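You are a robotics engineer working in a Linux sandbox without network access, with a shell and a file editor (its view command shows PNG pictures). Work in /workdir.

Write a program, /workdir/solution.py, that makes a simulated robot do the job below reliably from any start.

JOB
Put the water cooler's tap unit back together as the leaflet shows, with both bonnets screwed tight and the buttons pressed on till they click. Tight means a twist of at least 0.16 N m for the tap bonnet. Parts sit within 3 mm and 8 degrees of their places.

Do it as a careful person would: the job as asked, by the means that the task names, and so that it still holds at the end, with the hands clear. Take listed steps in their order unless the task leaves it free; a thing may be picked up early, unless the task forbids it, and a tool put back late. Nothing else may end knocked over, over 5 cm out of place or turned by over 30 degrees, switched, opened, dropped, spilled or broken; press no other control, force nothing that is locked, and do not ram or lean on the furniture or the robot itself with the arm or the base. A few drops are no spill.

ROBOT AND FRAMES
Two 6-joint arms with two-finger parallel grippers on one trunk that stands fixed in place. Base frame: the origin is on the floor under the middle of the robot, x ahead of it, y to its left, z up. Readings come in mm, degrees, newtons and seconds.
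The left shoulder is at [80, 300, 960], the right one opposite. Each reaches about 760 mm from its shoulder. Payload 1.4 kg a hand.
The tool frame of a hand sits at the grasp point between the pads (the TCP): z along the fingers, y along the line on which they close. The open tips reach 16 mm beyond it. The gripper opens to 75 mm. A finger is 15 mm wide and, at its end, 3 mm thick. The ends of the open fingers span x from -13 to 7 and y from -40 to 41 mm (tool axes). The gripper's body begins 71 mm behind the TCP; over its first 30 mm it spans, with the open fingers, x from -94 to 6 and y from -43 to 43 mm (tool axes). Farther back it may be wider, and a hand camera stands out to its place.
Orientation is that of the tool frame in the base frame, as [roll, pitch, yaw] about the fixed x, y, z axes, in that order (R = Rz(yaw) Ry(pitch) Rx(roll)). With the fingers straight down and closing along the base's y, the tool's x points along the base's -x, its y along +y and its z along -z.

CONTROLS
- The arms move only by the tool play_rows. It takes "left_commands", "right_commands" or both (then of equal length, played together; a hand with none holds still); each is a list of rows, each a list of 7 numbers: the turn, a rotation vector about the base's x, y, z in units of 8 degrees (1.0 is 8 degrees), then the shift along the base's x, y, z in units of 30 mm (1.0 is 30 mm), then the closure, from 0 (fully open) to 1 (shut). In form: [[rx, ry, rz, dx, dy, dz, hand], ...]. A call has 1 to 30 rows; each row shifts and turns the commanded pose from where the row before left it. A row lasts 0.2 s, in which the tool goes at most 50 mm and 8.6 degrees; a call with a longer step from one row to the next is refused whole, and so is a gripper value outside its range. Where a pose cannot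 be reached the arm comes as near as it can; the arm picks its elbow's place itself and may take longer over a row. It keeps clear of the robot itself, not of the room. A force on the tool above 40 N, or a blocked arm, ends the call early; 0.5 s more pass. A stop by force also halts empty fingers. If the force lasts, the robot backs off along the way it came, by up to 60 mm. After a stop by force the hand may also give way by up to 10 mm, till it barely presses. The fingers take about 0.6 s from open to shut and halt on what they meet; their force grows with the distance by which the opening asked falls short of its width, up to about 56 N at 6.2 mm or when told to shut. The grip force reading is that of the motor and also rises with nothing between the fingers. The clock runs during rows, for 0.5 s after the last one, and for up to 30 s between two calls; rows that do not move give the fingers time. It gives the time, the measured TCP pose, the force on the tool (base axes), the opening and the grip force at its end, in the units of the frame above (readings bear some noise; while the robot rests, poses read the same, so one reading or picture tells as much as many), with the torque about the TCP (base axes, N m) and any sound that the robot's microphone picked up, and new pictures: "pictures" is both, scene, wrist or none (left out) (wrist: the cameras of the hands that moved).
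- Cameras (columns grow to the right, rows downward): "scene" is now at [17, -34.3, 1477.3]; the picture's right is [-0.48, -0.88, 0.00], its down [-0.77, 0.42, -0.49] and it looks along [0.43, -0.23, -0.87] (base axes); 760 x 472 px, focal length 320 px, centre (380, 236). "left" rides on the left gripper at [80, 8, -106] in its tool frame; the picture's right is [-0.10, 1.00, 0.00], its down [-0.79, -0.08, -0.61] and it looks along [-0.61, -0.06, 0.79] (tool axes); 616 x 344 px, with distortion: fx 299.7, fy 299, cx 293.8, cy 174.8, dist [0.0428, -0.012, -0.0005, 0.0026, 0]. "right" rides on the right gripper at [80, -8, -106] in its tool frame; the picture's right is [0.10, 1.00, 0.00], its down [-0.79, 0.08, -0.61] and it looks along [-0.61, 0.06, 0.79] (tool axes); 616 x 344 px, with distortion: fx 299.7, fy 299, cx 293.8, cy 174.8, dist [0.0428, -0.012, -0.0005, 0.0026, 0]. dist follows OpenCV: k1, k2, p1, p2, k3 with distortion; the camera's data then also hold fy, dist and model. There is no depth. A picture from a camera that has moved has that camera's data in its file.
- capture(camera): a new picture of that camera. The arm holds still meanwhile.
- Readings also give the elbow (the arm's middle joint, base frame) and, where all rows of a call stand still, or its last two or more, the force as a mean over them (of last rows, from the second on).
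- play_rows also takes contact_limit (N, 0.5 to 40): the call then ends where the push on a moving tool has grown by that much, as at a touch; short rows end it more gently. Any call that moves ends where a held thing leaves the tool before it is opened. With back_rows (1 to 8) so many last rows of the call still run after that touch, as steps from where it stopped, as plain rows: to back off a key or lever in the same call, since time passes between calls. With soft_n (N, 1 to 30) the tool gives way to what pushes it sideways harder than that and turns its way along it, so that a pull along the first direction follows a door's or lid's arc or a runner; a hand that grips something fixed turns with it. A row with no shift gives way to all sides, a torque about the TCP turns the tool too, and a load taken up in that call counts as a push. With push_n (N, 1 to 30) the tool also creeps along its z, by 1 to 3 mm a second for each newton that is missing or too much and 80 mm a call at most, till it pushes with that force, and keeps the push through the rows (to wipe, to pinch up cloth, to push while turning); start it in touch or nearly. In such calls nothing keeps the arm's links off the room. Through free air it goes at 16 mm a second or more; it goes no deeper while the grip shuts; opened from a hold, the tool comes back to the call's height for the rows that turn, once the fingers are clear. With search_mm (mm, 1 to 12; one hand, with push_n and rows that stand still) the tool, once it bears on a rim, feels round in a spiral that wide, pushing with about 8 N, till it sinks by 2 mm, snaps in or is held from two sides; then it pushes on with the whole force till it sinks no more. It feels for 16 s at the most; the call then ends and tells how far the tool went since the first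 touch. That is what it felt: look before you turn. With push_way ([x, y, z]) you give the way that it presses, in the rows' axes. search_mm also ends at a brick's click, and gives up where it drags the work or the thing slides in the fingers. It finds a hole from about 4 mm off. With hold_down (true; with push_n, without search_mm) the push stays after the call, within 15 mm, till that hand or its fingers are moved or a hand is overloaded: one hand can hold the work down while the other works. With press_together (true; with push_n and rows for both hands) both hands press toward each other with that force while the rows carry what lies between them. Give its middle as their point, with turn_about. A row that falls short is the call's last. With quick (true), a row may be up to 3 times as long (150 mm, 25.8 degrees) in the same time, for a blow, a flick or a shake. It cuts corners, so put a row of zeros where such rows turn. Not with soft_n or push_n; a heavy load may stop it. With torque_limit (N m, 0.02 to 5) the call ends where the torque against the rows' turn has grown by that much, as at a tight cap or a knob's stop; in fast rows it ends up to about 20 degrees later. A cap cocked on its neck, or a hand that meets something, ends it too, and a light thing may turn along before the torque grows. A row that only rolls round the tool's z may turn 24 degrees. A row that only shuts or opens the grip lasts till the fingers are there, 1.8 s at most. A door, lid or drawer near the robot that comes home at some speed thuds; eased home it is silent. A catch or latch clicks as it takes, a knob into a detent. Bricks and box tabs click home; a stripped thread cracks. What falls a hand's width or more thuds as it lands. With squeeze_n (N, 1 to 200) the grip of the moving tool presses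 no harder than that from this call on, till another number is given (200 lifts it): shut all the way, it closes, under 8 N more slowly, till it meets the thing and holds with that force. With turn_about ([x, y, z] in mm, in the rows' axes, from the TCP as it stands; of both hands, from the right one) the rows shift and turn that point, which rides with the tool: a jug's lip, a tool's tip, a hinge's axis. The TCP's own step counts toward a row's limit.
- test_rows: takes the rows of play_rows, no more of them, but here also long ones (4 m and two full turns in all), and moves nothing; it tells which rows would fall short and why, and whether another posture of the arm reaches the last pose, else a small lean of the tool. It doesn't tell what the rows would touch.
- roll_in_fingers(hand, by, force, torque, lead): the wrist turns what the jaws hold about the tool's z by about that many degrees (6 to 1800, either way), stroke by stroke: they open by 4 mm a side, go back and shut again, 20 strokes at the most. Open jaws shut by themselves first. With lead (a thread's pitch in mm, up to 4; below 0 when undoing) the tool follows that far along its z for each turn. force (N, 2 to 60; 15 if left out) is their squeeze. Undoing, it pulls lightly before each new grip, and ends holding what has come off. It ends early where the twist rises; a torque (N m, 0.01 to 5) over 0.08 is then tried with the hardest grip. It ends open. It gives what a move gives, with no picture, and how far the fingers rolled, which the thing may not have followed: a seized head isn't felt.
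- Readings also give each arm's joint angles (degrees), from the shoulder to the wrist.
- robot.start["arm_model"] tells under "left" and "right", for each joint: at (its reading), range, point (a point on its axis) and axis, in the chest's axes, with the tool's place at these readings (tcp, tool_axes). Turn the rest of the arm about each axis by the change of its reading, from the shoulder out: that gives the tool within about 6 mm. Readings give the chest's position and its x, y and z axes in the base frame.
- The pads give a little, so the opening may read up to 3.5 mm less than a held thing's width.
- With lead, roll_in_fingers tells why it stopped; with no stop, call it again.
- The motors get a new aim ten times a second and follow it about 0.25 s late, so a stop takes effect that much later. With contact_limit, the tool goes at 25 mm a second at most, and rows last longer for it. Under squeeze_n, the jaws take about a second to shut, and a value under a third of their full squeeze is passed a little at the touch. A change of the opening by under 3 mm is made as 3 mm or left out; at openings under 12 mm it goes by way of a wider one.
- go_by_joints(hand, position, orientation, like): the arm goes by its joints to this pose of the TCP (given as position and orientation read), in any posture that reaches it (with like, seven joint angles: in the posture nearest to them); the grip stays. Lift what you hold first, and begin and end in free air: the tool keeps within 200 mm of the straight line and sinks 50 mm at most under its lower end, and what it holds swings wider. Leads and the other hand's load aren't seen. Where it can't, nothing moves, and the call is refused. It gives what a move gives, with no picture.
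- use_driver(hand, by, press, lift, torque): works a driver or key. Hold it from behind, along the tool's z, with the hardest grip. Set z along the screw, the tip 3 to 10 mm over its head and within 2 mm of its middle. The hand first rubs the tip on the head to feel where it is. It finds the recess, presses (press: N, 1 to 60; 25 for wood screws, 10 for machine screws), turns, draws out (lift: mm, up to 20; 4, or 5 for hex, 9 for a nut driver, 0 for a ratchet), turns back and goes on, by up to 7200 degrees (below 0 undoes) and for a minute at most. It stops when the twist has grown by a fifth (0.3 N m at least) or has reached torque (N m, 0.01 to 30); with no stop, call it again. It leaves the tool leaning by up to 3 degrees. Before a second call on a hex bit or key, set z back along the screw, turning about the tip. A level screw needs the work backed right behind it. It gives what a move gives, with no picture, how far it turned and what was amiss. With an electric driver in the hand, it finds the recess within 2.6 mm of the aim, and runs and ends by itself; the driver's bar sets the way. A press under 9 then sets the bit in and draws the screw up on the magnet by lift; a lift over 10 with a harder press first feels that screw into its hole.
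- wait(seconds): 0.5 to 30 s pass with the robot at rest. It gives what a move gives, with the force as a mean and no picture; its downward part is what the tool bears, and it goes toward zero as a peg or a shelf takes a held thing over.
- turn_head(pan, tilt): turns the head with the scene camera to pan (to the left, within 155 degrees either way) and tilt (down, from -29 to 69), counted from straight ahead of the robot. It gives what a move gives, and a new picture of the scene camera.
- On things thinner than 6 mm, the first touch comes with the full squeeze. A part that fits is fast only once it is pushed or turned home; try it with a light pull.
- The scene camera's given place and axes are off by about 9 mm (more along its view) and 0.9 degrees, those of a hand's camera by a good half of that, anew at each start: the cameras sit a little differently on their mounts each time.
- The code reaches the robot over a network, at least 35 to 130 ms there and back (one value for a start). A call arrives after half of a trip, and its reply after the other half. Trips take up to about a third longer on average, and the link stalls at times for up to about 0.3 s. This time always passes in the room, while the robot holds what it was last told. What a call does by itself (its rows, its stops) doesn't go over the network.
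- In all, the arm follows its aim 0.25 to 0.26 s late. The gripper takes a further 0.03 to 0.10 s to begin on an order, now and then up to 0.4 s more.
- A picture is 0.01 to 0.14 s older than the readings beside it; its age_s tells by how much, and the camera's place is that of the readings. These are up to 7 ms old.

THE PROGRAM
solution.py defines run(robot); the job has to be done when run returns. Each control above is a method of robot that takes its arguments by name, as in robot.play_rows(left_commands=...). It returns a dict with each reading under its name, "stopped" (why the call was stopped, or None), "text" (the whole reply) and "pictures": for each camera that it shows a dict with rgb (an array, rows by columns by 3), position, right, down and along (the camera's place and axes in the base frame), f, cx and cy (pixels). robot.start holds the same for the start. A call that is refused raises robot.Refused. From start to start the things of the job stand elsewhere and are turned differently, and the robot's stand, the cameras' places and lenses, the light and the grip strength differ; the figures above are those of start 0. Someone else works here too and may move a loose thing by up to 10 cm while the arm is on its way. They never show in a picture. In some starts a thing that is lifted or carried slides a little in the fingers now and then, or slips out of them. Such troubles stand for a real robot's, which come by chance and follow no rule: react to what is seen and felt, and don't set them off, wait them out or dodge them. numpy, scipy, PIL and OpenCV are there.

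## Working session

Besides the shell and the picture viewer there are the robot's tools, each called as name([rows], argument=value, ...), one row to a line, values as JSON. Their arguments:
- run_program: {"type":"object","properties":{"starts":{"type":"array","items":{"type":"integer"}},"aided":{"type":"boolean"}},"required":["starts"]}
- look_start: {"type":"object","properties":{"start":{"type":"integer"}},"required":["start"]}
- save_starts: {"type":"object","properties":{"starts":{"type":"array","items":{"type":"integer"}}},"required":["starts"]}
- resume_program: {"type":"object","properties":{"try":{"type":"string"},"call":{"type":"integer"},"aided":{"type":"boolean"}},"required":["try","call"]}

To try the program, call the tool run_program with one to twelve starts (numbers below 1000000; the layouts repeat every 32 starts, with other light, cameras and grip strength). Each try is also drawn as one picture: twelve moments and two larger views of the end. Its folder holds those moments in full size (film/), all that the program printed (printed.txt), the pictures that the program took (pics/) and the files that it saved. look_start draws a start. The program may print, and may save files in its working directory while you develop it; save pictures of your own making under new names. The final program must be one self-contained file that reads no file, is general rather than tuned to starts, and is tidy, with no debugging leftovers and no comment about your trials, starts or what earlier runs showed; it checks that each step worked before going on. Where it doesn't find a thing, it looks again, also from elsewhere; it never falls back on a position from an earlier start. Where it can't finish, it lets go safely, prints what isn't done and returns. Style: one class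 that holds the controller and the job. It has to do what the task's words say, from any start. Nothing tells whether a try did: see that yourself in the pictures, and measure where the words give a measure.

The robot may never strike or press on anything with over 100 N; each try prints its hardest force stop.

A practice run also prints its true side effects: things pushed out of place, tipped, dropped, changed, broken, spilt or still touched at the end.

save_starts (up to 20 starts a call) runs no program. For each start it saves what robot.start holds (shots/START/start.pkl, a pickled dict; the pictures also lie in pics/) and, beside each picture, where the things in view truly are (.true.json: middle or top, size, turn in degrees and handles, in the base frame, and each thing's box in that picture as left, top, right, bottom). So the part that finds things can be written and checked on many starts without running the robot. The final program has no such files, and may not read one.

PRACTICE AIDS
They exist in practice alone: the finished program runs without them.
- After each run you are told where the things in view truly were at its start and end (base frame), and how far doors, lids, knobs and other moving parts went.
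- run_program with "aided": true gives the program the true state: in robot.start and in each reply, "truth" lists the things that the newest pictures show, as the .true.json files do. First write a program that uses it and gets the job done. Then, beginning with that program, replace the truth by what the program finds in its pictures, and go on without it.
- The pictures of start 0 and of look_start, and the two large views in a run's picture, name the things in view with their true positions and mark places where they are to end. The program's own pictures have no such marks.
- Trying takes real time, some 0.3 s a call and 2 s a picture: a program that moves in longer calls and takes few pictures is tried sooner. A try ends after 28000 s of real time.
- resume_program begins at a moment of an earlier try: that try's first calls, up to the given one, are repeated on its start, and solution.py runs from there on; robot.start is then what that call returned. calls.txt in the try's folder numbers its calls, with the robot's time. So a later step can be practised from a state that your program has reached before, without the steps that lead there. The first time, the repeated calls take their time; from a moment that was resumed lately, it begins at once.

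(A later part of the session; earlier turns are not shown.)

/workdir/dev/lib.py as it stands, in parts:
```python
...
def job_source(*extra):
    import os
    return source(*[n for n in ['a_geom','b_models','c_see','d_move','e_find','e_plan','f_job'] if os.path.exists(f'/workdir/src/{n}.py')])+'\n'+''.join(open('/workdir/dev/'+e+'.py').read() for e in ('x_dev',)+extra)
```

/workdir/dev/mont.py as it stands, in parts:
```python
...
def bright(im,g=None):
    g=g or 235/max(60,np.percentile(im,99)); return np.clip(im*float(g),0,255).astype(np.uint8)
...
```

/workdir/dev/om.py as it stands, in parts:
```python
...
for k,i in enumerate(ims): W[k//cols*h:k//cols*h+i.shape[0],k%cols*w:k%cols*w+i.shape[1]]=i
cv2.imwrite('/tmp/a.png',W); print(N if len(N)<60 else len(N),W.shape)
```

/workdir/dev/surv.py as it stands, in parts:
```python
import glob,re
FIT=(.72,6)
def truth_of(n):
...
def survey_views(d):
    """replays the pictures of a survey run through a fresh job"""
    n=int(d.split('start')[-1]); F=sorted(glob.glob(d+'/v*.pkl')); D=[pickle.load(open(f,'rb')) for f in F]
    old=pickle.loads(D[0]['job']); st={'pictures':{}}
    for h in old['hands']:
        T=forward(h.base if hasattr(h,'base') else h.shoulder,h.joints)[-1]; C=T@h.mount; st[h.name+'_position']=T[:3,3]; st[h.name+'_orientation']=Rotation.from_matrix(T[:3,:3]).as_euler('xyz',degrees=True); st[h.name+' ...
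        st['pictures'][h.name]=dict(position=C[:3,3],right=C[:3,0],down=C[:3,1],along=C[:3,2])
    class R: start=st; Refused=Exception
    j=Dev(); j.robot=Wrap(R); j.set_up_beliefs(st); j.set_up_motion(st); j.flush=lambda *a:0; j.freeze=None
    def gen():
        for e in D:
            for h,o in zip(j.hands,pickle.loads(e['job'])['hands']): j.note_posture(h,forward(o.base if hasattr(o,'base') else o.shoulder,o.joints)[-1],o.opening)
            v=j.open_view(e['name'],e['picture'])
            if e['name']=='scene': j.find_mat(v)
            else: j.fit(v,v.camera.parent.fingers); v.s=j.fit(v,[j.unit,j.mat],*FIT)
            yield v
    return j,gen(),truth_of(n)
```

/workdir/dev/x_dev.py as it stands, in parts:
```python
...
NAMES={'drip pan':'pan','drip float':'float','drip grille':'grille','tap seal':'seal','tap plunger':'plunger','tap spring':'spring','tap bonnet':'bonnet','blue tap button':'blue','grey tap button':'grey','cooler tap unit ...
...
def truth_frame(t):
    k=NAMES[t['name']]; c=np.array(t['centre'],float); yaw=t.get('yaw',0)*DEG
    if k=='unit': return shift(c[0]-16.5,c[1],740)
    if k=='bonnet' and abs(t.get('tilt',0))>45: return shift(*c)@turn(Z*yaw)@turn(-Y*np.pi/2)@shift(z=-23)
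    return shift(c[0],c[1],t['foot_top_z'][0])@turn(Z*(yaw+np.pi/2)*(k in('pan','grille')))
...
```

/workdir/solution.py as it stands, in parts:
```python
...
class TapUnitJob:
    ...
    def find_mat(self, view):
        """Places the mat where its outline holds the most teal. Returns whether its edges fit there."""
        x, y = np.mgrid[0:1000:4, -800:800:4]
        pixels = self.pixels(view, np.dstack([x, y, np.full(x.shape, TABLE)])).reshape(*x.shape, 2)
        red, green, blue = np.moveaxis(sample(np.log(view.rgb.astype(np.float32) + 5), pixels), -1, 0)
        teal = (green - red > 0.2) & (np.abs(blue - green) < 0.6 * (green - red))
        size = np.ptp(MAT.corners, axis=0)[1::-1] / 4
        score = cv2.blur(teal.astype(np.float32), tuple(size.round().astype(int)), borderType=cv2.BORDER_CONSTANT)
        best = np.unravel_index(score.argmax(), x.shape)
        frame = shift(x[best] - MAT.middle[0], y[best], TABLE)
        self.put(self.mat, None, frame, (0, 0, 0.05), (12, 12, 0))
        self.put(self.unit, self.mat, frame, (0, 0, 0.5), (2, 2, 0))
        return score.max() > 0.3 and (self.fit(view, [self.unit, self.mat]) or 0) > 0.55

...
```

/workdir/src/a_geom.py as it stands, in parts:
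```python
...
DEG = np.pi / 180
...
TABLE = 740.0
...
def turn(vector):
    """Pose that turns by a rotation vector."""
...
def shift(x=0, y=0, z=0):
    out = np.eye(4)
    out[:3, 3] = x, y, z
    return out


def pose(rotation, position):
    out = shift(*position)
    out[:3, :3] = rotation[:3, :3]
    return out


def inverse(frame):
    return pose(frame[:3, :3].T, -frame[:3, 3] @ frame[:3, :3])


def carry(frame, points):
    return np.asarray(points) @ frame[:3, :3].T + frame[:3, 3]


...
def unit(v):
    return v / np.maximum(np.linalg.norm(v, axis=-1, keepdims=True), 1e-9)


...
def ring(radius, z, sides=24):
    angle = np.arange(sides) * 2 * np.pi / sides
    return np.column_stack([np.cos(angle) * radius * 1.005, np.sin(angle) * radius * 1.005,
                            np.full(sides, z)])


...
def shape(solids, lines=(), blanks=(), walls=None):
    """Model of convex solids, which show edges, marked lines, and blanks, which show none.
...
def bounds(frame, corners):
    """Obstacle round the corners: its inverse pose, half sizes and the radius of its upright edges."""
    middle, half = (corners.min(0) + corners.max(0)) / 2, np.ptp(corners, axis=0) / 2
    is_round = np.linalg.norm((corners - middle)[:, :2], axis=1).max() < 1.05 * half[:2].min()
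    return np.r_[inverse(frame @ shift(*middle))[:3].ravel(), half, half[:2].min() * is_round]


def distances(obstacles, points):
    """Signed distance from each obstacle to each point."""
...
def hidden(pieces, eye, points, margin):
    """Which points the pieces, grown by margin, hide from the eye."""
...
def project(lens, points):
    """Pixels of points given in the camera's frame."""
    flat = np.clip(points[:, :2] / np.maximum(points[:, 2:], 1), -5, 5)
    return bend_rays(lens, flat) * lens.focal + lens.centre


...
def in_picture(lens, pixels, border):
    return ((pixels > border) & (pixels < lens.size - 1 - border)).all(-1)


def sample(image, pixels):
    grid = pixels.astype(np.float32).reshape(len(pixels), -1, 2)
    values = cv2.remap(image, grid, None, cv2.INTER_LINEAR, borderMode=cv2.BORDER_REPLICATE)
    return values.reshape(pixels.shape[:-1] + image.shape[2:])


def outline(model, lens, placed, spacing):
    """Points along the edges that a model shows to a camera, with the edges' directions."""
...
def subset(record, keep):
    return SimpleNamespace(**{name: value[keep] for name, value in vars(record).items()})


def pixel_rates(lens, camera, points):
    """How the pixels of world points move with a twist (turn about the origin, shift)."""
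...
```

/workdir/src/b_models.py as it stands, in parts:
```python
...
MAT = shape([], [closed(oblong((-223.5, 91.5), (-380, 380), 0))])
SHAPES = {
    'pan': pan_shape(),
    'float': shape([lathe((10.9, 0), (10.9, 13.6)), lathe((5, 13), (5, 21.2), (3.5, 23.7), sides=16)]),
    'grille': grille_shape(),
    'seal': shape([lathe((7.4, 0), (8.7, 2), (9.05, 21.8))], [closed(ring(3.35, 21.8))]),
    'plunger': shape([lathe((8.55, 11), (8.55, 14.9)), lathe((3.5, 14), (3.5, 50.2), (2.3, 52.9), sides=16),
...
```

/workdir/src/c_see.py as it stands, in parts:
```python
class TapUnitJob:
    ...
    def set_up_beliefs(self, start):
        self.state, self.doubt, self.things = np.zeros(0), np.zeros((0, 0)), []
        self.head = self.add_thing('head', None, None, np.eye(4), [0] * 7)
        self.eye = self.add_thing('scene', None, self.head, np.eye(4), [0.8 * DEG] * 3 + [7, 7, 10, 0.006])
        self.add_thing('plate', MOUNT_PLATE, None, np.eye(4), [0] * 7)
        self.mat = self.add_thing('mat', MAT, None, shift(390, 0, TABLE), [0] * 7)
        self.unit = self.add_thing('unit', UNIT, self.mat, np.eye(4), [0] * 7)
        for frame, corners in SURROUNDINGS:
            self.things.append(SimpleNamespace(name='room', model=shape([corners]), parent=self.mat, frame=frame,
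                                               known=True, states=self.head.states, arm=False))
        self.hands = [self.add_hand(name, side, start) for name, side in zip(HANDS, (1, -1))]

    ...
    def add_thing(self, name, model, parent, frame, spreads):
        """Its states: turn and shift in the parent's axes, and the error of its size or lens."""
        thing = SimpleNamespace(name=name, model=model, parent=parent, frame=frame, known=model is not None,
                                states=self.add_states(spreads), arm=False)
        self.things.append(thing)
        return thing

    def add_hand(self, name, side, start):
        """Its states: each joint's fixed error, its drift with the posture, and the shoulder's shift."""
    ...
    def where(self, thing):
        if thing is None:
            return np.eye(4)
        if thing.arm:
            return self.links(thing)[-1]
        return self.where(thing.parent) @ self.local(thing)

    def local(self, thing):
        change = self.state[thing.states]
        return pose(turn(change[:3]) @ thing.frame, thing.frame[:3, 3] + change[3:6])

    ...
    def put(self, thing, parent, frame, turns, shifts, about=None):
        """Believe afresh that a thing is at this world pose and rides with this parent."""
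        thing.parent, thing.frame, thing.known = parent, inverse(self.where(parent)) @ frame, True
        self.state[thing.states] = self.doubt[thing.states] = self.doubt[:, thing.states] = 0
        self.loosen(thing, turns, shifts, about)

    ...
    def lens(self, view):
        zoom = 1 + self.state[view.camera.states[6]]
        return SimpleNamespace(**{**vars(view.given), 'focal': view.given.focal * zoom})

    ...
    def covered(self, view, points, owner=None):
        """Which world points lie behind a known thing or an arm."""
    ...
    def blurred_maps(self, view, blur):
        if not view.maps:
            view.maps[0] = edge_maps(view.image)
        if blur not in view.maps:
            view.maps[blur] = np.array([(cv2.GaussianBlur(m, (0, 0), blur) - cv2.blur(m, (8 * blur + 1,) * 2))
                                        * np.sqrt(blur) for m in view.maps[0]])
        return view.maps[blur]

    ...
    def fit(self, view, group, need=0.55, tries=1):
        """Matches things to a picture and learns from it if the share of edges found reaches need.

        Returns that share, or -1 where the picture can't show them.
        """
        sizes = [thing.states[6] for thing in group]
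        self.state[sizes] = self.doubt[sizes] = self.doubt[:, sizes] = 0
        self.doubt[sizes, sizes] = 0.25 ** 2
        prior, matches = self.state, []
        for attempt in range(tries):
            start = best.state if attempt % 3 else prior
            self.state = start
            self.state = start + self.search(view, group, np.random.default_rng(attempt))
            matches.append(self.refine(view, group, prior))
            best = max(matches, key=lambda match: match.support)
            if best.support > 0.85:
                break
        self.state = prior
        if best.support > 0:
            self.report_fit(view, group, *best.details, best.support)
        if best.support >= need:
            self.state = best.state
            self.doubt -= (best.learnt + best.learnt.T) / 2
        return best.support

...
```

```bash
cd /workdir && export OMP_NUM_THREADS=1 OPENBLAS_NUM_THREADS=1; cat >> src/b_models.py <<'E'


def resting(kind, tilt, lift=0.0):
    """Pose of a part that lies over the origin with its axis tilted by so many degrees."""
    frame = turn(Y * tilt * DEG) @ shift(*-SHAPES[kind].middle)
    return shift(z=lift - carry(frame, SHAPES[kind].corners)[:, 2].min()) @ frame


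# How the parts are laid out, then how else they can come to lie.
RESTS = {'pan': [resting('pan', 0), resting('pan', 180)],
         'float': [resting('float', tilt) for tilt in (0, 90, 125)],
         'grille': [resting('grille', 0, 10), resting('grille', 0), resting('grille', 180)],
         'seal': [resting('seal', tilt) for tilt in (0, 90, 180)],
         'plunger': [resting('plunger', tilt) for tilt in (0, 98)],
         'spring': [resting('spring', tilt) for tilt in (0, 90)],
         'bonnet': [resting('bonnet', tilt) for tilt in (90, 0, 180)],
         'button': [resting('button', tilt) for tilt in (0, 90, 180)]}
# Colours as logarithms against the mat's (brightness, red, blue), and how far the hues may stray.
COLOURS = {'pan': (-1.12, 0.37, -0.15, 0.13), 'grille': (0.28, 0.36, -0.18, 0.13), 'bonnet': (-0.88, 0.33, -0.14, 0.13),
           'float': (-0.66, 1.6, -0.95, 0.3), 'seal': (-0.74, 0.97, -1.33, 0.28), 'blue button': (-0.24, -0.1, 0.58, 0.2),
           'grey button': (0.24, 0.35, -0.16, 0.11), 'plunger': (0.18, 0.38, -0.32, 0.14), 'spring': (-0.18, 0.26, -0.11, 0.14)}
PARTS = ('grille', 'pan', 'bonnet', 'bonnet', 'float', 'seal', 'seal', 'blue button', 'grey button',
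         'plunger', 'plunger', 'spring', 'spring')
CELL = 2.0
CHART = np.dstack(np.broadcast_arrays(*np.mgrid[-270:270:CELL, -500:500:CELL], 14.0))
E
cat > src/e_find.py <<'E'

    # ------------------------------------------------------------ finding things

    def find_mat(self, view):
        """Places the mat where its outline holds the most teal. Returns whether its edges fit there."""
        x, y = np.mgrid[0:1000:4, -800:800:4]
        pixels = self.pixels(view, np.dstack([x, y, np.full(x.shape, TABLE)])).reshape(*x.shape, 2)
        red, green, blue = np.moveaxis(sample(np.log(view.rgb.astype(np.float32) + 5), pixels), -1, 0)
        teal = (green - red > 0.2) & (np.abs(blue - green) < 0.6 * (green - red))
        size = np.ptp(MAT.corners, axis=0)[1::-1] / 4
        score = cv2.blur(teal.astype(np.float32), tuple(size.round().astype(int)), borderType=cv2.BORDER_CONSTANT)
        best = np.unravel_index(score.argmax(), x.shape)
        frame = shift(x[best] - MAT.middle[0], y[best], TABLE)
        self.put(self.mat, None, frame, (0, 0, 0.05), (12, 12, 0))
        self.put(self.unit, self.mat, frame, (0, 0, 0.5), (2, 2, 0))
        return score.max() > 0.3 and self.fit(view, [self.unit, self.mat], 0.6, 4) >= 0.6

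    def chart(self, view):
        """Keeps a picture for searching: its camera's place over the mat, and the table as it shows it."""
        mat = self.where(self.mat)
        view.back, view.lens = inverse(self.where(view.camera)) @ mat, self.lens(view)
        pixels = self.pixels(view, carry(mat, CHART)).reshape(*CHART.shape[:2], 2)
        free = in_picture(view.lens, pixels[1::3, 1::3], 3)
        free[free] = ~self.covered(view, carry(mat, CHART[1::3, 1::3][free]))
        free = cv2.resize(cv2.erode(free.astype(np.uint8), None), CHART.shape[1::-1], interpolation=cv2.INTER_NEAREST) > 0
        red, green, blue = cv2.split(np.log(cv2.GaussianBlur(view.rgb.astype(np.float32), (0, 0), 0.7) + 5))
        view.colours = cv2.merge([(red + green + blue) / 3, red - green, blue - (red + green) / 2])
        view.chart = sample(view.colours, pixels)
        on_mat = free & (np.abs(CHART - MAT.middle) < np.ptp(MAT.corners, axis=0) / 2 + 20 * Z).all(2)
        if on_mat.sum() > 300:
            view.camera.teal = np.median(view.chart[on_mat], axis=0)
        view.colours, view.chart = view.colours - view.camera.teal, view.chart - view.camera.teal
        sight = inverse(view.back)[:3, 3] - CHART
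        view.weight = free * unit(sight)[..., 2] ** 4 * 1e5 / (sight ** 2).sum(2)
        return view

    @staticmethod
    def colour_misfit(colours, name):
        *colour, spread = COLOURS[name]
        return (((colours - np.float32(colour)) / np.float32([0.5, spread, spread])) ** 2).sum(-1)

    def candidates(self, views, name, rest, allowed, count=10):
        """Poses at which the part's footprint has its colour and stands out from what is round it."""
        weight = sum(view.weight for view in views)
        chart = (sum(view.chart * view.weight[..., None] for view in views) / (weight[..., None] + 1e-9)).astype(np.float32)
        model = SHAPES[name.split()[-1]]
        size = 2 * int(model.radius / CELL) + 13
        yaws = np.arange(0, 180, 6 if model.radius > 50 else 20 if abs(rest[2, 2]) < 0.9 else 180) * DEG
        scores, seen = [], (weight > 0).astype(np.float32)
        for yaw in yaws:
            footprint = np.zeros((size, size), np.float32)
            corners = carry(turn(Z * yaw) @ rest, model.corners)[:, 1::-1] / CELL + size // 2
            cv2.fillConvexPoly(footprint, cv2.convexHull(corners.round().astype(np.int32)), 1)
            kernels = cv2.erode(footprint, None), cv2.dilate(footprint, None, iterations=5) - cv2.dilate(footprint, None)
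            inside, around = (cv2.filter2D(chart, -1, k) / (cv2.filter2D(seen, -1, k)[..., None] + 1) for k in kernels)
            contrast = np.linalg.norm((inside - around) * np.float32([0.6, 1, 1]), axis=2)
            scores.append(np.sqrt(contrast) / (1 + self.colour_misfit(inside, name) / 8))
        score, best = np.max(scores, axis=0) * allowed * seen, np.argmax(scores, axis=0)
        peaks = np.argwhere((score == cv2.dilate(score, None, iterations=5)) & (score > 0))
        peaks = peaks[np.argsort(-score[tuple(peaks.T)])[:count]]
        return [shift(*CHART[i, k, :2]) @ turn(Z * (yaws[best[i, k]] + flip)) @ rest for i, k in peaks
                for flip in ((0, np.pi) if abs(rest[2, 2]) < 0.9 else (0,))]

    def verify(self, views, name, frame):
        """Slides a pose to where the part's edges fit all pictures best. Gives its merit and that pose."""
        model = SHAPES[name.split()[-1]]
        middle = carry(frame, model.middle)
        cell = tuple(((middle - CHART[0, 0])[:2] / CELL).astype(int).clip(0, np.array(CHART.shape[:2]) - 1))
        views = sorted((view for view in views if view.weight[cell] > 0), key=lambda view: -view.weight[cell])[:5]
        turns = (-1, -0.5, 0, 0.5, 1) if abs(frame[2, 2]) < 0.9 or model.radius > 50 else (0,)
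        for stride, blur in ((2.0, 2), (0.7, 1)):
            steps = np.array(list(product(turns, range(-3, 4), range(-3, 4)))) * [3 / model.radius, 1, 1] * stride
            merits, total, misfit = np.zeros(len(steps)), 0.15, 0
            for view in views:
                marks = outline(model, view.lens, view.back @ frame, max(2, model.radius / 10))
                marks = subset(marks, ~hidden(model.walls, inverse(view.back @ frame)[:3, 3], marks.points, -0.25))
                points, way = carry(frame, marks.points), marks.way @ frame[:3, :3].T
                pixels, ahead = (project(view.lens, carry(view.back, p)) for p in (points, points + 0.1 * way))
                bins = np.round(np.arctan2(*(ahead - pixels).T[::-1]) * 8 / np.pi + 4).astype(int) % 8
                rates = pixel_rates(view.lens, shift(*-middle) @ inverse(view.back), points - middle)[..., 2:5]
                spots = (pixels + 0.5 + (rates @ steps.T).transpose(2, 0, 1)).astype(int).clip(0, view.lens.size - 1)
                weight = np.sqrt(view.weight[cell])
                merits += weight * self.blurred_maps(view, blur)[bins, spots[..., 1], spots[..., 0]].mean(1)
                inner = np.vstack([0.55 * piece.corners + 0.45 * piece.middle for piece in model.pieces])
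                inner = project(view.lens, carry(view.back @ frame, inner))
                misfit += weight * min(self.colour_misfit(np.median(sample(view.colours, inner), axis=0)[0], name), 12)
                total += weight
            yaw, dx, dy = steps[merits.argmax()]
            frame = shift(*middle + [dx, dy, 0]) @ turn(Z * yaw) @ shift(*-middle) @ frame
            middle = carry(frame, model.middle)
        return merits.max() / total / (1 + misfit / total / 8), frame, merits.max() / total, misfit / total
E
cat > /tmp/t3.py <<'E'
import sys; sys.path.insert(0,'/workdir/dev')
from lib import *
exec(job_source('surv'))
for d in sorted(glob.glob('/workdir/runs/022_*')):
    j,g,(O,T)=survey_views(d); V=[]
    for v in g:
        if getattr(v,'s',1)>.7: V.append(j.chart(v))
    t=time.time(); print(d[-8:],len(V))
    for name in dict.fromkeys(PARTS):
        kind=name.split()[-1]; tr=[F for k,F in T if k==name.split()[0]]; mid=SHAPES[kind].middle
        R=[j.verify(V,name,F) for F in j.candidates(V,name,RESTS[kind][0],1)]; R.sort(key=lambda r:-r[0]); out=''; bad=0
        for m,F,e,c in R:
            D=[np.linalg.norm((carry(F,mid)-carry(G,mid))[:2]) for G in tr]; k=np.argmin(D)
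            ang=np.degrees(np.arccos(np.clip(F[:3,2]@tr[k][:3,2] if kind=='bonnet' else abs(F[:3,0]@tr[k][:3,0]) if kind in('pan','grille') else 1,-1,1)))
            if D[k]<6: out+=' T%.2f(%.2f,%.0f|%.1f,%.0f)'%(m,e,c,D[k],ang)
            elif bad<2:
                bad+=1; near=min(T,key=lambda t:np.linalg.norm((carry(F,mid)-t[1][:3,3])[:2])); dn=np.linalg.norm((carry(F,mid)-near[1][:3,3])[:2]); out+=' f%.2f(%.2f,%.0f %s)'%(m,e,c,near[0] if dn<(90 if near[0] in('pan','grille') else 45 if near[0]=='bonnet' else 12) else carry(F,mid)[:2].round())
        print('  %-11s'%name,out)
    print(time.time()-t)
E
sed -i 's/np.median(sample(view.colours, inner), axis=0)\[0\]/np.median(sample(view.colours, inner), axis=0)/' src/e_find.py; python3 /tmp/t3.py
```

```text
2_start0 11
  grille       T0.06(0.08,2|1.0,0) f0.02(0.02,1 [ 99. 309.]) f0.01(0.01,0 [ 29. -75.])
  pan          T0.11(0.11,1|1.1,1) f0.05(0.05,0 [-262.  316.]) f0.04(0.05,2 [-262.  286.])
  bonnet       T0.11(0.11,0|0.9,2) T0.08(0.08,0|1.8,178) f0.04(0.04,0 pan) f0.04(0.04,0 pan)
  float        T0.15(0.16,0|1.3,0) f0.06(0.10,6 seal) f0.04(0.06,5 seal)
  seal         T0.18(0.19,1|0.7,0) T0.12(0.16,3|0.6,0) f0.04(0.08,7 float) f0.03(0.08,11 plunger)
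  blue button  T0.18(0.19,0|0.4,0) f0.02(0.04,7 [-108. -141.]) f0.02(0.03,7 grille)
  grey button  T0.12(0.12,0|1.1,0) f0.05(0.05,0 [-238.  387.]) f0.04(0.04,0 [-171. -184.])
  plunger      T0.14(0.15,0|1.7,0) T0.14(0.14,0|1.2,0) f0.03(0.03,0 bonnet) f0.02(0.03,1 [-41.  93.])
  spring       T0.14(0.15,0|0.9,0) T0.14(0.14,0|2.0,0) f0.11(0.13,2 grille) f0.03(0.03,2 [-89. 204.])
5.353265047073364
_start10 11
  grille       T0.07(0.08,2|0.9,1) f0.02(0.02,1 [-106.  405.]) f0.01(0.01,0 [-21. -18.])
  pan          T0.07(0.07,1|0.2,0) f0.05(0.10,7 grille) f0.01(0.01,1 [273. 225.])
  bonnet       T0.13(0.15,1|0.4,0) T0.12(0.13,1|0.5,0) T0.12(0.13,1|0.5,180) T0.10(0.12,1|1.0,178) f0.04(0.04,1 [101. 102.]) f0.03(0.03,0 pan)
  float        T0.15(0.16,0|1.1,0) f0.08(0.13,5 seal) f0.07(0.12,6 seal)
  seal         T0.15(0.18,1|0.4,0) T0.13(0.17,2|0.4,0) f0.05(0.08,7 float) f0.01(0.02,7 [ 86. 391.])
  blue button  T0.17(0.18,1|0.2,0) f0.02(0.04,8 [ -73. -364.]) f0.02(0.03,6 [  74. -288.])Traceback (most recent call last):
  File "/tmp/t3.py", line 13, in <module>
    D=[np.linalg.norm((carry(F,mid)-carry(G,mid))[:2]) for G in tr]; k=np.argmin(D)
                                                                       ~~~~~~~~~^^^
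    return _wrapfunc(a, 'argmin', axis=axis, out=out, **kwds)
    return _wrapit(obj, method, *args, **kwds)
    result = getattr(arr, method)(*args, **kwds)
ValueError: attempt to get argmin of an empty sequence
```

```bash
cd /workdir && export OMP_NUM_THREADS=1 OPENBLAS_NUM_THREADS=1; sed -i 's/tr=\[F for k,F in T if k==name.split()\[0\]\];/tr=[F for k,F in T if k==name.split()[0]] or [shift(999)];/; s/elif bad<2/elif bad<1/' /tmp/t3.py; sed -i "s/out+=' T%.2f(%.2f,%.0f|%.1f,%.0f)'%(m,e,c,D\[k\],ang)/out+=' T%.0f(%.1f%s)'%(m*100,D[k],',%.0f'%ang if ang>3 else '')/; s/' f%.2f(%.2f,%.0f %s)'%(m,e,c,/' f%.0f(%s)'%(m*100,/; s/print('  %-11s'%name,out)/print(name[:4],out,end=' | ')/" /tmp/t3.py; python3 /tmp/t3.py
```

```text
2_start0 11
gril  T6(1.0) f2([ 99. 309.]) | pan  T11(1.1) f5([-262.  316.]) | bonn  T11(0.9) T8(1.8,178) f4(pan) | floa  T15(1.3) f6(seal) | seal  T18(0.7) T12(0.6) f4(float) | blue  T18(0.4) f2([-108. -141.]) | grey  T12(1.1) f5([-238.  387.]) | plun  T14(1.7) T14(1.2) f3(bonnet) | spri  T14(0.9) T14(2.0) f11(grille) | 6.130295038223267
_start10 11
gril  T7(0.9) f2([-106.  405.]) | pan  T7(0.2) f5(grille) | bonn  T13(0.4) T12(0.5) T12(0.5,180) T10(1.0,178) f4([101. 102.]) | floa  T15(1.1) f8(seal) | seal  T15(0.4) T13(0.4) f5(float) | blue  T17(0.2) f2([ -73. -364.]) | grey  f5(plunger) | plun  T16(0.9) f3(grille) | spri  T13(0.9) f13(grille) | 5.937752723693848
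_start18 11
gril  T5(0.6) f2([ 99. 309.]) | pan  T10(0.9) f4([-262.  292.]) | bonn  f15([  31. -317.]) T11(0.7) T9(2.4,179) | floa  T17(0.6) f5(seal) | seal  T17(0.5) T17(0.2) f3(float) | blue  T19(0.4) f2([ 24. 239.]) | grey  T14(0.3) f4(grille) | plun  T16(1.2) T14(1.2) f3(grille) | spri  T15(0.9) f11(grille) | 5.93583607673645
_start26 11
gril  T5(3.0) f1([-117.  401.]) | pan  T6(2.8) f6(grille) | bonn  T14(0.4) T12(1.2,177) T11(0.2) T8(0.7,179) f3(pan) | floa  T14(1.0) f7(seal) | seal  T17(0.9) T12(0.8) f3(float) | blue  T14(0.4) f1([ 74. 362.]) | grey  f7(plunger) | plun  T18(1.0) T14(1.5) f4([-135. -179.]) | spri  T14(1.5) T12(0.8) f7(grille) | 5.942904710769653
_start29 11
gril  T5(0.9) f3([-278. -293.]) | pan  f6(grille) T6(1.2) | bonn  T14(1.1) T11(1.2) T10(0.6,179) T10(1.6,180) f4([125. 217.]) | floa  T14(0.4) f6(seal) | seal  T13(0.2) T13(1.8) f5(float) | blue  T14(0.2) f3([  26. -232.]) | grey  f4(grille) | plun  T17(0.9) f4([-172. -181.]) | spri  T15(0.7) T15(0.6) f8(grille) | 5.402863025665283
_start31 10
gril  T4(0.4) f2([-277.  294.]) | pan  T9(0.4) f5([-262.  320.]) | bonn  T13(0.9) T11(2.0) T10(2.5,180) T10(1.3,180) f5([-137.  179.]) | floa  T10(0.7) f3(seal) | seal  T17(0.2) T16(0.9) f4(float) | blue  T20(0.7) f3([  62. -359.]) | grey  T13(0.7) f3(grille) | plun  T18(0.6) f3([-41.  93.]) | spri  f5(grille) | 5.499813556671143
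2_start4 11
gril  T6(0.4) f2([ 98. 257.]) | pan  T10(1.1) f6(grille) | bonn  T15(1.7) T12(2.1,179) T12(0.5) T8(0.9,179) f3(pan) | floa  T14(1.4) f6(seal) | seal  T17(0.7) T14(0.4) f5(float) | blue  T14(0.4) f3([  23. -231.]) | grey  f5(plunger) | plun  T17(0.2) T14(0.7) f3([-44.  95.]) | spri  T13(0.6) f10(grille) | 5.540281295776367
2_start7 11
gril  T8(1.1) f1([-109.  395.]) | pan  T6(0.9) f2(pan) | bonn  T12(0.9) T10(0.9,178) f4(pan) | floa  T11(1.1) f10(seal) | seal  T16(0.2) T12(2.4) f6(float) | blue  T15(1.0) f2([ 75. 367.]) | grey  T14(1.1) f5(plunger) | plun  T15(2.8) T13(0.1) f3(seal) | spri  f20(grille) | 5.605898380279541
```

```bash
cd /workdir && export OMP_NUM_THREADS=1 OPENBLAS_NUM_THREADS=1; python3 - <<'E'
s=open('src/e_find.py').read()
s=s.replace("        return merits.max() / total / (1 + misfit / total / 8), frame, merits.max() / total, misfit / total\n","""        return merits.max() / total / (1 + misfit / total / 8), frame

    def locate(self, views, part, rests, near=None):
        \"\"\"Looks for a part in charted pictures, where no other known thing is. Returns whether it is there.\"\"\"
        part.known, mat = False, self.where(self.mat)
        taken = np.array([bounds(inverse(mat) @ self.where(thing), piece.corners)
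                          for thing in self.things if thing.known for piece in thing.model.pieces])
        coarse = CHART[::2, ::2]
        allowed = distances(taken, coarse.reshape(-1, 3)).min(0).reshape(coarse.shape[:2]) > 5
        if near is not None:
            allowed &= np.linalg.norm((carry(mat, coarse) - near)[..., :2], axis=2) < 150
        allowed = allowed.repeat(2, 0).repeat(2, 1)
        found = [self.verify(views, part.name, frame)
                 for rest in rests for frame in self.candidates(views, part.name, rest, allowed)]
        found.sort(key=lambda match: -match[0])
        part.found = found
        if found and found[0][0] > (0.035 if part.model.radius > 50 else 0.075):
            self.put(part, self.mat, mat @ found[0][1], (0, 0, 3), (1.5, 1.5, 0.3), carry(found[0][1], part.model.middle))
        return part.known
""")
open('src/e_find.py','w').write(s)
s=open('src/b_models.py').read()
s=s.replace("""PARTS = ('grille', 'pan', 'bonnet', 'bonnet', 'float', 'seal', 'seal', 'blue button', 'grey button',
         'plunger', 'plunger', 'spring', 'spring')""","""PARTS = ('blue button', 'seal', 'seal', 'float', 'grille', 'pan', 'bonnet', 'bonnet', 'plunger', 'plunger',
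         'grey button', 'spring', 'spring')""")
open('src/b_models.py','w').write(s)
s=open('src/c_see.py').read()
s=s.replace("""        self.hands = [self.add_hand(""","""        self.parts = [self.add_thing(name, SHAPES[name.split()[-1]], self.mat, np.eye(4), [0] * 7) for name in PARTS]
        for part in self.parts:
            part.kind, part.known = part.name.split()[-1], False
        self.hands = [self.add_hand(""")
open('src/c_see.py','w').write(s)
s=open('dev/surv.py').read()
s=s.replace("    return j,gen(),truth_of(n)","""    O,T=truth_of(n)
    for e in D:
        for t in e['truth']:
            if t['name'] in NAMES and NAMES[t['name']]!='unit':
                F=inverse(O)@truth_frame(t)
                if not any(k==NAMES[t['name']] and np.linalg.norm(F[:3,3]-G[:3,3])<10 for k,G in T): T.append((NAMES[t['name']],F))
    return j,gen(),(O,T)""")
open('dev/surv.py','w').write(s)
E
cat > dev/det.py <<'E'
import sys; sys.path.insert(0,'/workdir/dev')
from lib import *
exec(job_source('surv'))
for d in sorted(glob.glob('/workdir/runs/'+sys.argv[1]+'*')):
    j,g,(O,T)=survey_views(d); V=[]
    for v in g:
        if getattr(v,'s',1)>.7: V.append(j.chart(v))
    t=time.time(); print(d[-8:],len(V),len(T),end=': ')
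    for p in j.parts:
        ok=j.locate(V,p,RESTS[p.kind][:1]); mid=p.model.middle; tr=[F for k,F in T if k==p.name.split()[0]] or [shift(999)]; out=''
        for n,(m,F) in enumerate(p.found):
            D=[np.linalg.norm((carry(F,mid)-carry(G,mid))[:2]) for G in tr]; k=np.argmin(D)
            ang=np.degrees(np.arccos(np.clip(F[:3,2]@tr[k][:3,2] if p.kind=='bonnet' else abs(F[:3,0]@tr[k][:3,0]) if p.kind in('pan','grille') else 1,-1,1)))
            good=D[k]<6 and ang<12
            if n==0: out+=('%.0f'%(m*100) if good else 'WRONG%.0f%s'%(m*100,carry(F,mid)[:2].round()))+('' if ok else '?')
            elif not good: out+='/%.0f'%(m*100); break
        print(p.name[:3],out,end=' ')
    print('%.0fs'%(time.time()-t))
E
python3 dev/det.py 022
```

```text
2_start0 11 13: blu 18/2 sea 18/4 sea 12/4 flo 15/4 gri 6/2 pan 11/5 bon 11/8 bon WRONG6[ 50. 151.]?/5 plu 15/2 plu 14/2 gre 11/5 spr 14/3 spr 14/3 8s
_start10 11 13: blu 17/2 sea 15/5 sea 13/5 flo 15/4 gri 5/2 pan 7/1 bon 14/11 bon 12/11 plu 15/2 plu WRONG2[153. 401.]?/2 gre 11/3 spr 11/3 spr WRONG3[ 96. 226.]?/2 7s
_start18 11 13: blu 19/2 sea 17/4 sea 17/4 flo 17/4 gri 5/2 pan 10/3 bon 15/12 bon 11/9 plu 17/2 plu 14/2 gre 14/4 spr 15/3 spr WRONG3[ 113. -228.]?/2 8s
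_start26 11 13: blu 14/1 sea 17/3 sea 15/3 flo 14/7 gri 5/1 pan 7/2 bon 14/12 bon 12/8 plu 18/4 plu 16/4 gre 10/4 spr 14/4 spr 12/4 8s
_start29 11 13: blu 13/3 sea 12/5 sea 11/5 flo 15/3 gri 5/3 pan 6/4 bon 14/10 bon 10/9 plu 17/2 plu WRONG2[-241.  380.]?/1 gre WRONG3[-238.  243.]?/3 spr 15/3 spr 14/3 7s
_start31 10 13: blu 20/3 sea 17/4 sea 15/4 flo 10/3 gri 4/2 pan 9/5 bon 13/10 bon 11/10 plu 17/2 plu 7?/2 gre 13/3 spr 16/3 spr WRONG3[-248.  -33.]?/3 8s
2_start4 11 13: blu 14/3 sea 17/5 sea 14/5 flo 14/6 gri 6/2 pan 11/5 bon 15/12 bon 12/8 plu 17/2 plu 14/2 gre WRONG5[-239.  383.]?/3 spr 13/4 spr WRONG4[162. 222.]?/3 8s
2_start7 8 13: blu WRONG5[-82. 231.]?/2 sea 16/6 sea WRONG6[ -89. -365.]?/5 flo 11/3 gri 7/2 pan WRONG3[-191.   61.]?/2 bon 11/9 bon WRONG9[ -6. 293.]/7 plu 12/5 plu WRONG5[-113.   60.]?/4 gre 15/3 spr 13/4 spr WRONG5[  96. -108.]?/4 8s
```

```bash
cd /workdir && export OMP_NUM_THREADS=1 OPENBLAS_NUM_THREADS=1; cat > /tmp/t3.py <<'E'
import sys; sys.path.insert(0,'/workdir/dev')
from lib import *
exec(job_source('surv'))
ims=[]
for n in (0,10,18,29,31,4,7):
    j,g,(O,T)=survey_views('/workdir/runs/022_start%d'%n); V=[]; S=[]
    for v in g:
        S.append(getattr(v,'s',1))
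        if S[-1]>.7: V.append(j.chart(v))
    print(n,np.array(S))
    for p in j.parts: j.locate(V,p,RESTS[p.kind][:1])
    for k,F in T:
        if not any(p.known and p.name.startswith(k) and np.linalg.norm(j.local(p)[:3,3]-F[:3,3])<8 for p in j.parts):
            c=tuple(((F[:3,3]-CHART[0,0])[:2]/CELL).astype(int)); name=k+' button'*(k in('blue','grey'))
            print('   missed',k,F[:3,3],np.array([v.weight[c] for v in V]),'%.3f'%j.verify(V,name,F)[0])
            row=[]
            for v in V:
                u=project(v.lens,carry(v.back@F,[SHAPES[name.split()[-1]].middle]))[0]
                if v.weight[c]>0: row.append(cv2.resize(cv2.getRectSubPix(bright(v.rgb),(60,60),tuple(u.tolist())),(120,120),interpolation=cv2.INTER_CUBIC))
            row=(row+[np.zeros((120,120,3),np.uint8)]*4)[:4]; im=np.hstack(row); cv2.putText(im,'%d %s'%(n,k),(2,14),0,.5,(255,255,0),1); ims.append(im)
ims+=[ims[0]*0]*(-len(ims)%3)
cv2.imwrite('/tmp/a.png',np.vstack([np.hstack(ims[k:k+3]) for k in range(0,len(ims),3)])[...,::-1])
E
rm -f /tmp/a.png; python3 /tmp/t3.py
```

```text
0 [1.   0.89 0.96 0.93 0.92 0.9  0.84 0.95 0.95 0.96 0.89]
   missed bonnet [ 56.1  129.13  17.  ] [0.04 0.09 0.   0.   0.09 0.11 0.   0.   0.   0.   0.02] 0.068
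10 [1.   0.84 0.95 0.95 0.97 0.88 0.84 0.9  0.99 0.97 0.87]
   missed plunger [110.5 234.    0. ] [0.06 0.06 0.14 0.   0.   0.08 0.   0.   0.   0.   0.  ] 0.082
   missed spring [  74.5 -243.     0. ] [0.06 0.01 0.   0.   0.   0.   0.08 0.18 0.   0.66 0.12] 0.093
18 [1.   0.9  0.94 0.94 0.97 0.85 0.89 0.98 0.99 0.99 0.92]
   missed spring [ -89.5 -412.     0. ] [0.03 0.   0.   0.   0.   0.   0.   0.   0.   0.   0.  ] 0.089
29 [1.   0.87 0.87 0.86 0.81 0.91 0.85 0.75 0.94 0.96 0.87]
   missed grey [-185.5 -368.     0. ] [0.08 0.   0.   0.   0.   0.   0.   0.   1.25 0.   0.  ] 0.122
   missed plunger [ 135.5 -292.     0. ] [0.03 0.   0.   0.   0.   0.   0.   0.   0.1  0.21 0.06] 0.091
31 [1.   0.9  0.96 0.92 0.96 0.91 0.88 0.89 0.94 0.18 0.9 ]
   missed plunger [  82.5 -215.     0. ] [0.03 0.01 0.   0.   0.   0.   0.04 0.   0.   0.  ] 0.071
   missed spring [-219.5  187.     0. ] [0.11 0.   0.   0.57 0.   0.   0.   0.   0.   0.  ] 0.141
4 [1.   0.89 0.94 0.97 0.93 0.96 0.86 0.91 0.96 0.98 0.97]
   missed grey [ 106.5 -234.     0. ] [0.03 0.   0.   0.   0.   0.   0.04 0.   0.   0.12 0.06] 0.110
   missed spring [ 93.5 316.    0. ] [0.02 0.04 0.05 0.1  0.2  0.06 0.   0.   0.   0.   0.  ] 0.146
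7 [1.   0.7  0.72 0.75 0.68 0.4  0.82 0.92 0.99 0.97 0.88]
   missed blue [-79.5 259.    0. ] [0.1  0.   1.   0.01 0.   0.   0.   0.01] 0.060
   missed pan [-185.5   84.     0. ] [0.16 1.05 0.31 0.09 0.28 0.   0.   0.  ] 0.030
   missed bonnet [-25.61 315.66  17.  ] [0.07 0.   0.73 0.   0.   0.   0.   0.  ] 0.032
   missed plunger [-109.5   86.     0. ] [0.13 0.89 0.32 0.07 0.   0.   0.   0.05] 0.029
   missed seal [-111.5  157.     0. ] [0.13 1.09 0.62 0.03 0.   0.   0.   0.02] 0.025
   missed spring [-85.5  22.    0. ] [0.13 0.51 0.15 0.12 0.   0.   0.   0.09] 0.037
```

View /tmp/a.png

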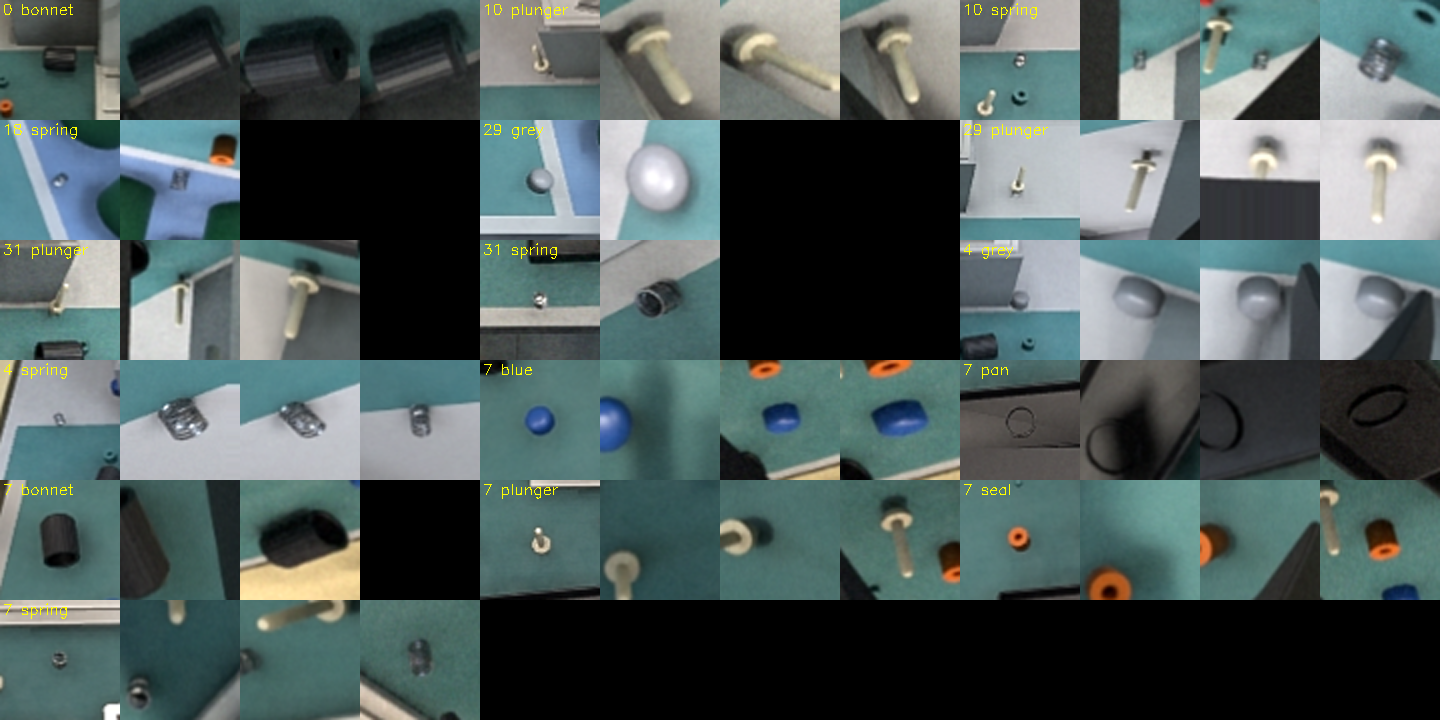

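```bash
cd /workdir && export OMP_NUM_THREADS=1 OPENBLAS_NUM_THREADS=1; python3 - <<'E'
s=open('src/e_find.py').read()
a=s.index("    def candidates("); b=s.index("    def verify(")
s=s[:a]+'''    def candidates(self, views, name, rest, allowed, count=14):
        """Poses at which the part's footprint has its colour and differs from the ground on all sides."""
        weight = sum(view.weight for view in views)
        chart = (sum(view.chart * view.weight[..., None] for view in views) / (weight[..., None] + 1e-9)).astype(np.float32)
        model, ground, scores = SHAPES[name.split()[-1]], cv2.blur(chart, (3, 3)), []
        half = int(model.radius / CELL) + 1
        yaws = np.arange(0, 180, 6 if model.radius > 50 else 20 if abs(rest[2, 2]) < 0.9 else 180) * DEG
        for yaw in yaws:
            footprint = np.zeros((2 * half + 1,) * 2, np.float32)
            corners = carry(turn(Z * yaw) @ rest, model.corners)[:, :2] / CELL
            cv2.fillConvexPoly(footprint, cv2.convexHull((0.8 * corners[:, ::-1] + half).round().astype(np.int32)), 1)
            inside, contrasts = cv2.filter2D(chart, -1, footprint / footprint.sum()), []
            for way in ring(1, 0, 8)[:, :2] @ turn(Z * yaw)[:2, :2].T:
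                beside = np.roll(ground, -np.round(way * (4 + (corners / (corners @ way)[:, None].clip(1e-3) @ way * 0 + corners @ way).max())).astype(int), (0, 1))
                contrasts.append(cv2.transform((inside - beside) ** 2, np.float32([[0.4, 1, 1]])))
            contrast = 1 / np.mean(1 / (np.array(contrasts) + 1e-4), axis=0)
            scores.append(contrast ** 0.25 / (1 + self.colour_misfit(inside, name) / 8))
        score, best = np.max(scores, axis=0) * allowed * (weight > 0), np.argmax(scores, axis=0)
        peaks = np.argwhere((score == cv2.dilate(score, None, iterations=5)) & (score > 0))
        peaks = peaks[np.argsort(-score[tuple(peaks.T)])[:count]]
        return [shift(*CHART[i, k, :2]) @ turn(Z * (yaws[best[i, k]] + flip)) @ rest for i, k in peaks
                for flip in ((0, np.pi) if abs(rest[2, 2]) < 0.9 else (0,))]

'''+s[b:]
s=s.replace("(4 + (corners / (corners @ way)[:, None].clip(1e-3) @ way * 0 + corners @ way).max())","(4 + (corners @ way).max())")
open('src/e_find.py','w').write(s)
s=open('dev/surv.py').read().replace("FIT=(.72,6)","FIT=(.78,12)"); open('dev/surv.py','w').write(s)
s=open('src/c_see.py').read().replace("best.support > 0.85","best.support > 0.82"); open('src/c_see.py','w').write(s)
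E
cat > /tmp/t3.py <<'E'
import sys; sys.path.insert(0,'/workdir/dev')
from lib import *
exec(job_source('surv'))
for n in (0,10,18,26,29,31,4,7):
    j,g,(O,T)=survey_views('/workdir/runs/022_start%d'%n); V=[]; S=[]
    for v in g:
        S.append(getattr(v,'s',1))
        if S[-1]>.7: V.append(j.chart(v))
    print(n,np.array(S[1:]),end=' '); t=time.time()
    orig=j.candidates
    def cand(views,name,rest,allowed):
        C=orig(views,name,rest,allowed,200); mid=SHAPES[name.split()[-1]].middle; tr=[F for k,F in T if k==name.split()[0]]
        r=[i for i,F in enumerate(C) if min(np.linalg.norm((carry(F,mid)-carry(G,mid))[:2]) for G in tr)<8]
        print(name[:3],r[0] if r else '-',end=' '); return C[:14]+[C[i] for i in r[:2]]
    j.candidates=cand
    for p in j.parts: j.locate(V,p,RESTS[p.kind][:1])
    print('%.0fs'%(time.time()-t))
E
python3 /tmp/t3.py
```

```text
0 [0.89 0.96 0.93 0.92 0.9  0.83 0.96 0.95 0.96 0.9 ] blu 0 sea 0 sea 0 flo 0 gri 18 pan 0 bon - bon - plu 0 plu 0 gre 0 spr 3 spr 6 5s
10 [0.83 0.94 0.95 0.97 0.88 0.83 0.9  0.98 0.97 0.87] blu 0 sea 0 sea 0 flo 0 gri 0 pan - bon 0 bon 0 plu 0 plu - gre 3 spr 9 spr 13 5s
18 [0.9  0.94 0.94 0.97 0.85 0.89 0.94 0.99 0.96 0.91] blu 0 sea 0 sea 0 flo 0 gri - pan 2 bon 2 bon - plu 0 plu 0 gre 2 spr 16 spr 90 5s
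26 [0.85 0.84 0.98 0.94 0.88 0.85 0.95 0.99 0.93 0.88] blu 0 sea 0 sea 0 flo 0 gri 1 pan - bon 0 bon - plu 1 plu 1 gre 5 spr 11 spr 16 5s
29 [0.87 0.87 0.86 0.81 0.91 0.85 0.79 0.95 0.96 0.87] blu 0 sea 0 sea 0 flo 0 gri - pan - bon 4 bon 2 plu 0 plu 104 gre 68 spr 9 spr 9 5s
31 [0.9  0.96 0.92 0.96 0.91 0.88 0.89 0.94 0.22 0.9 ] blu 0 sea 0 sea 0 flo 0 gri 43 pan - bon 4 bon - plu 0 plu 19 gre 0 spr 0 spr 0 5s
4 [0.89 0.94 0.97 0.93 0.96 0.86 0.91 0.96 0.98 0.97] blu 0 sea 0 sea 0 flo 0 gri 40 pan 0 bon 2 bon 2 plu 0 plu 0 gre - spr 5 spr - 5s
7 [0.7  0.72 0.75 0.88 0.84 0.87 0.95 0.99 0.97 0.88] blu 0 sea 0 sea - flo 0 gri 0 pan - bon 2 bon 2 plu 0 plu 155 gre 0 spr 6 spr 195 5s
```

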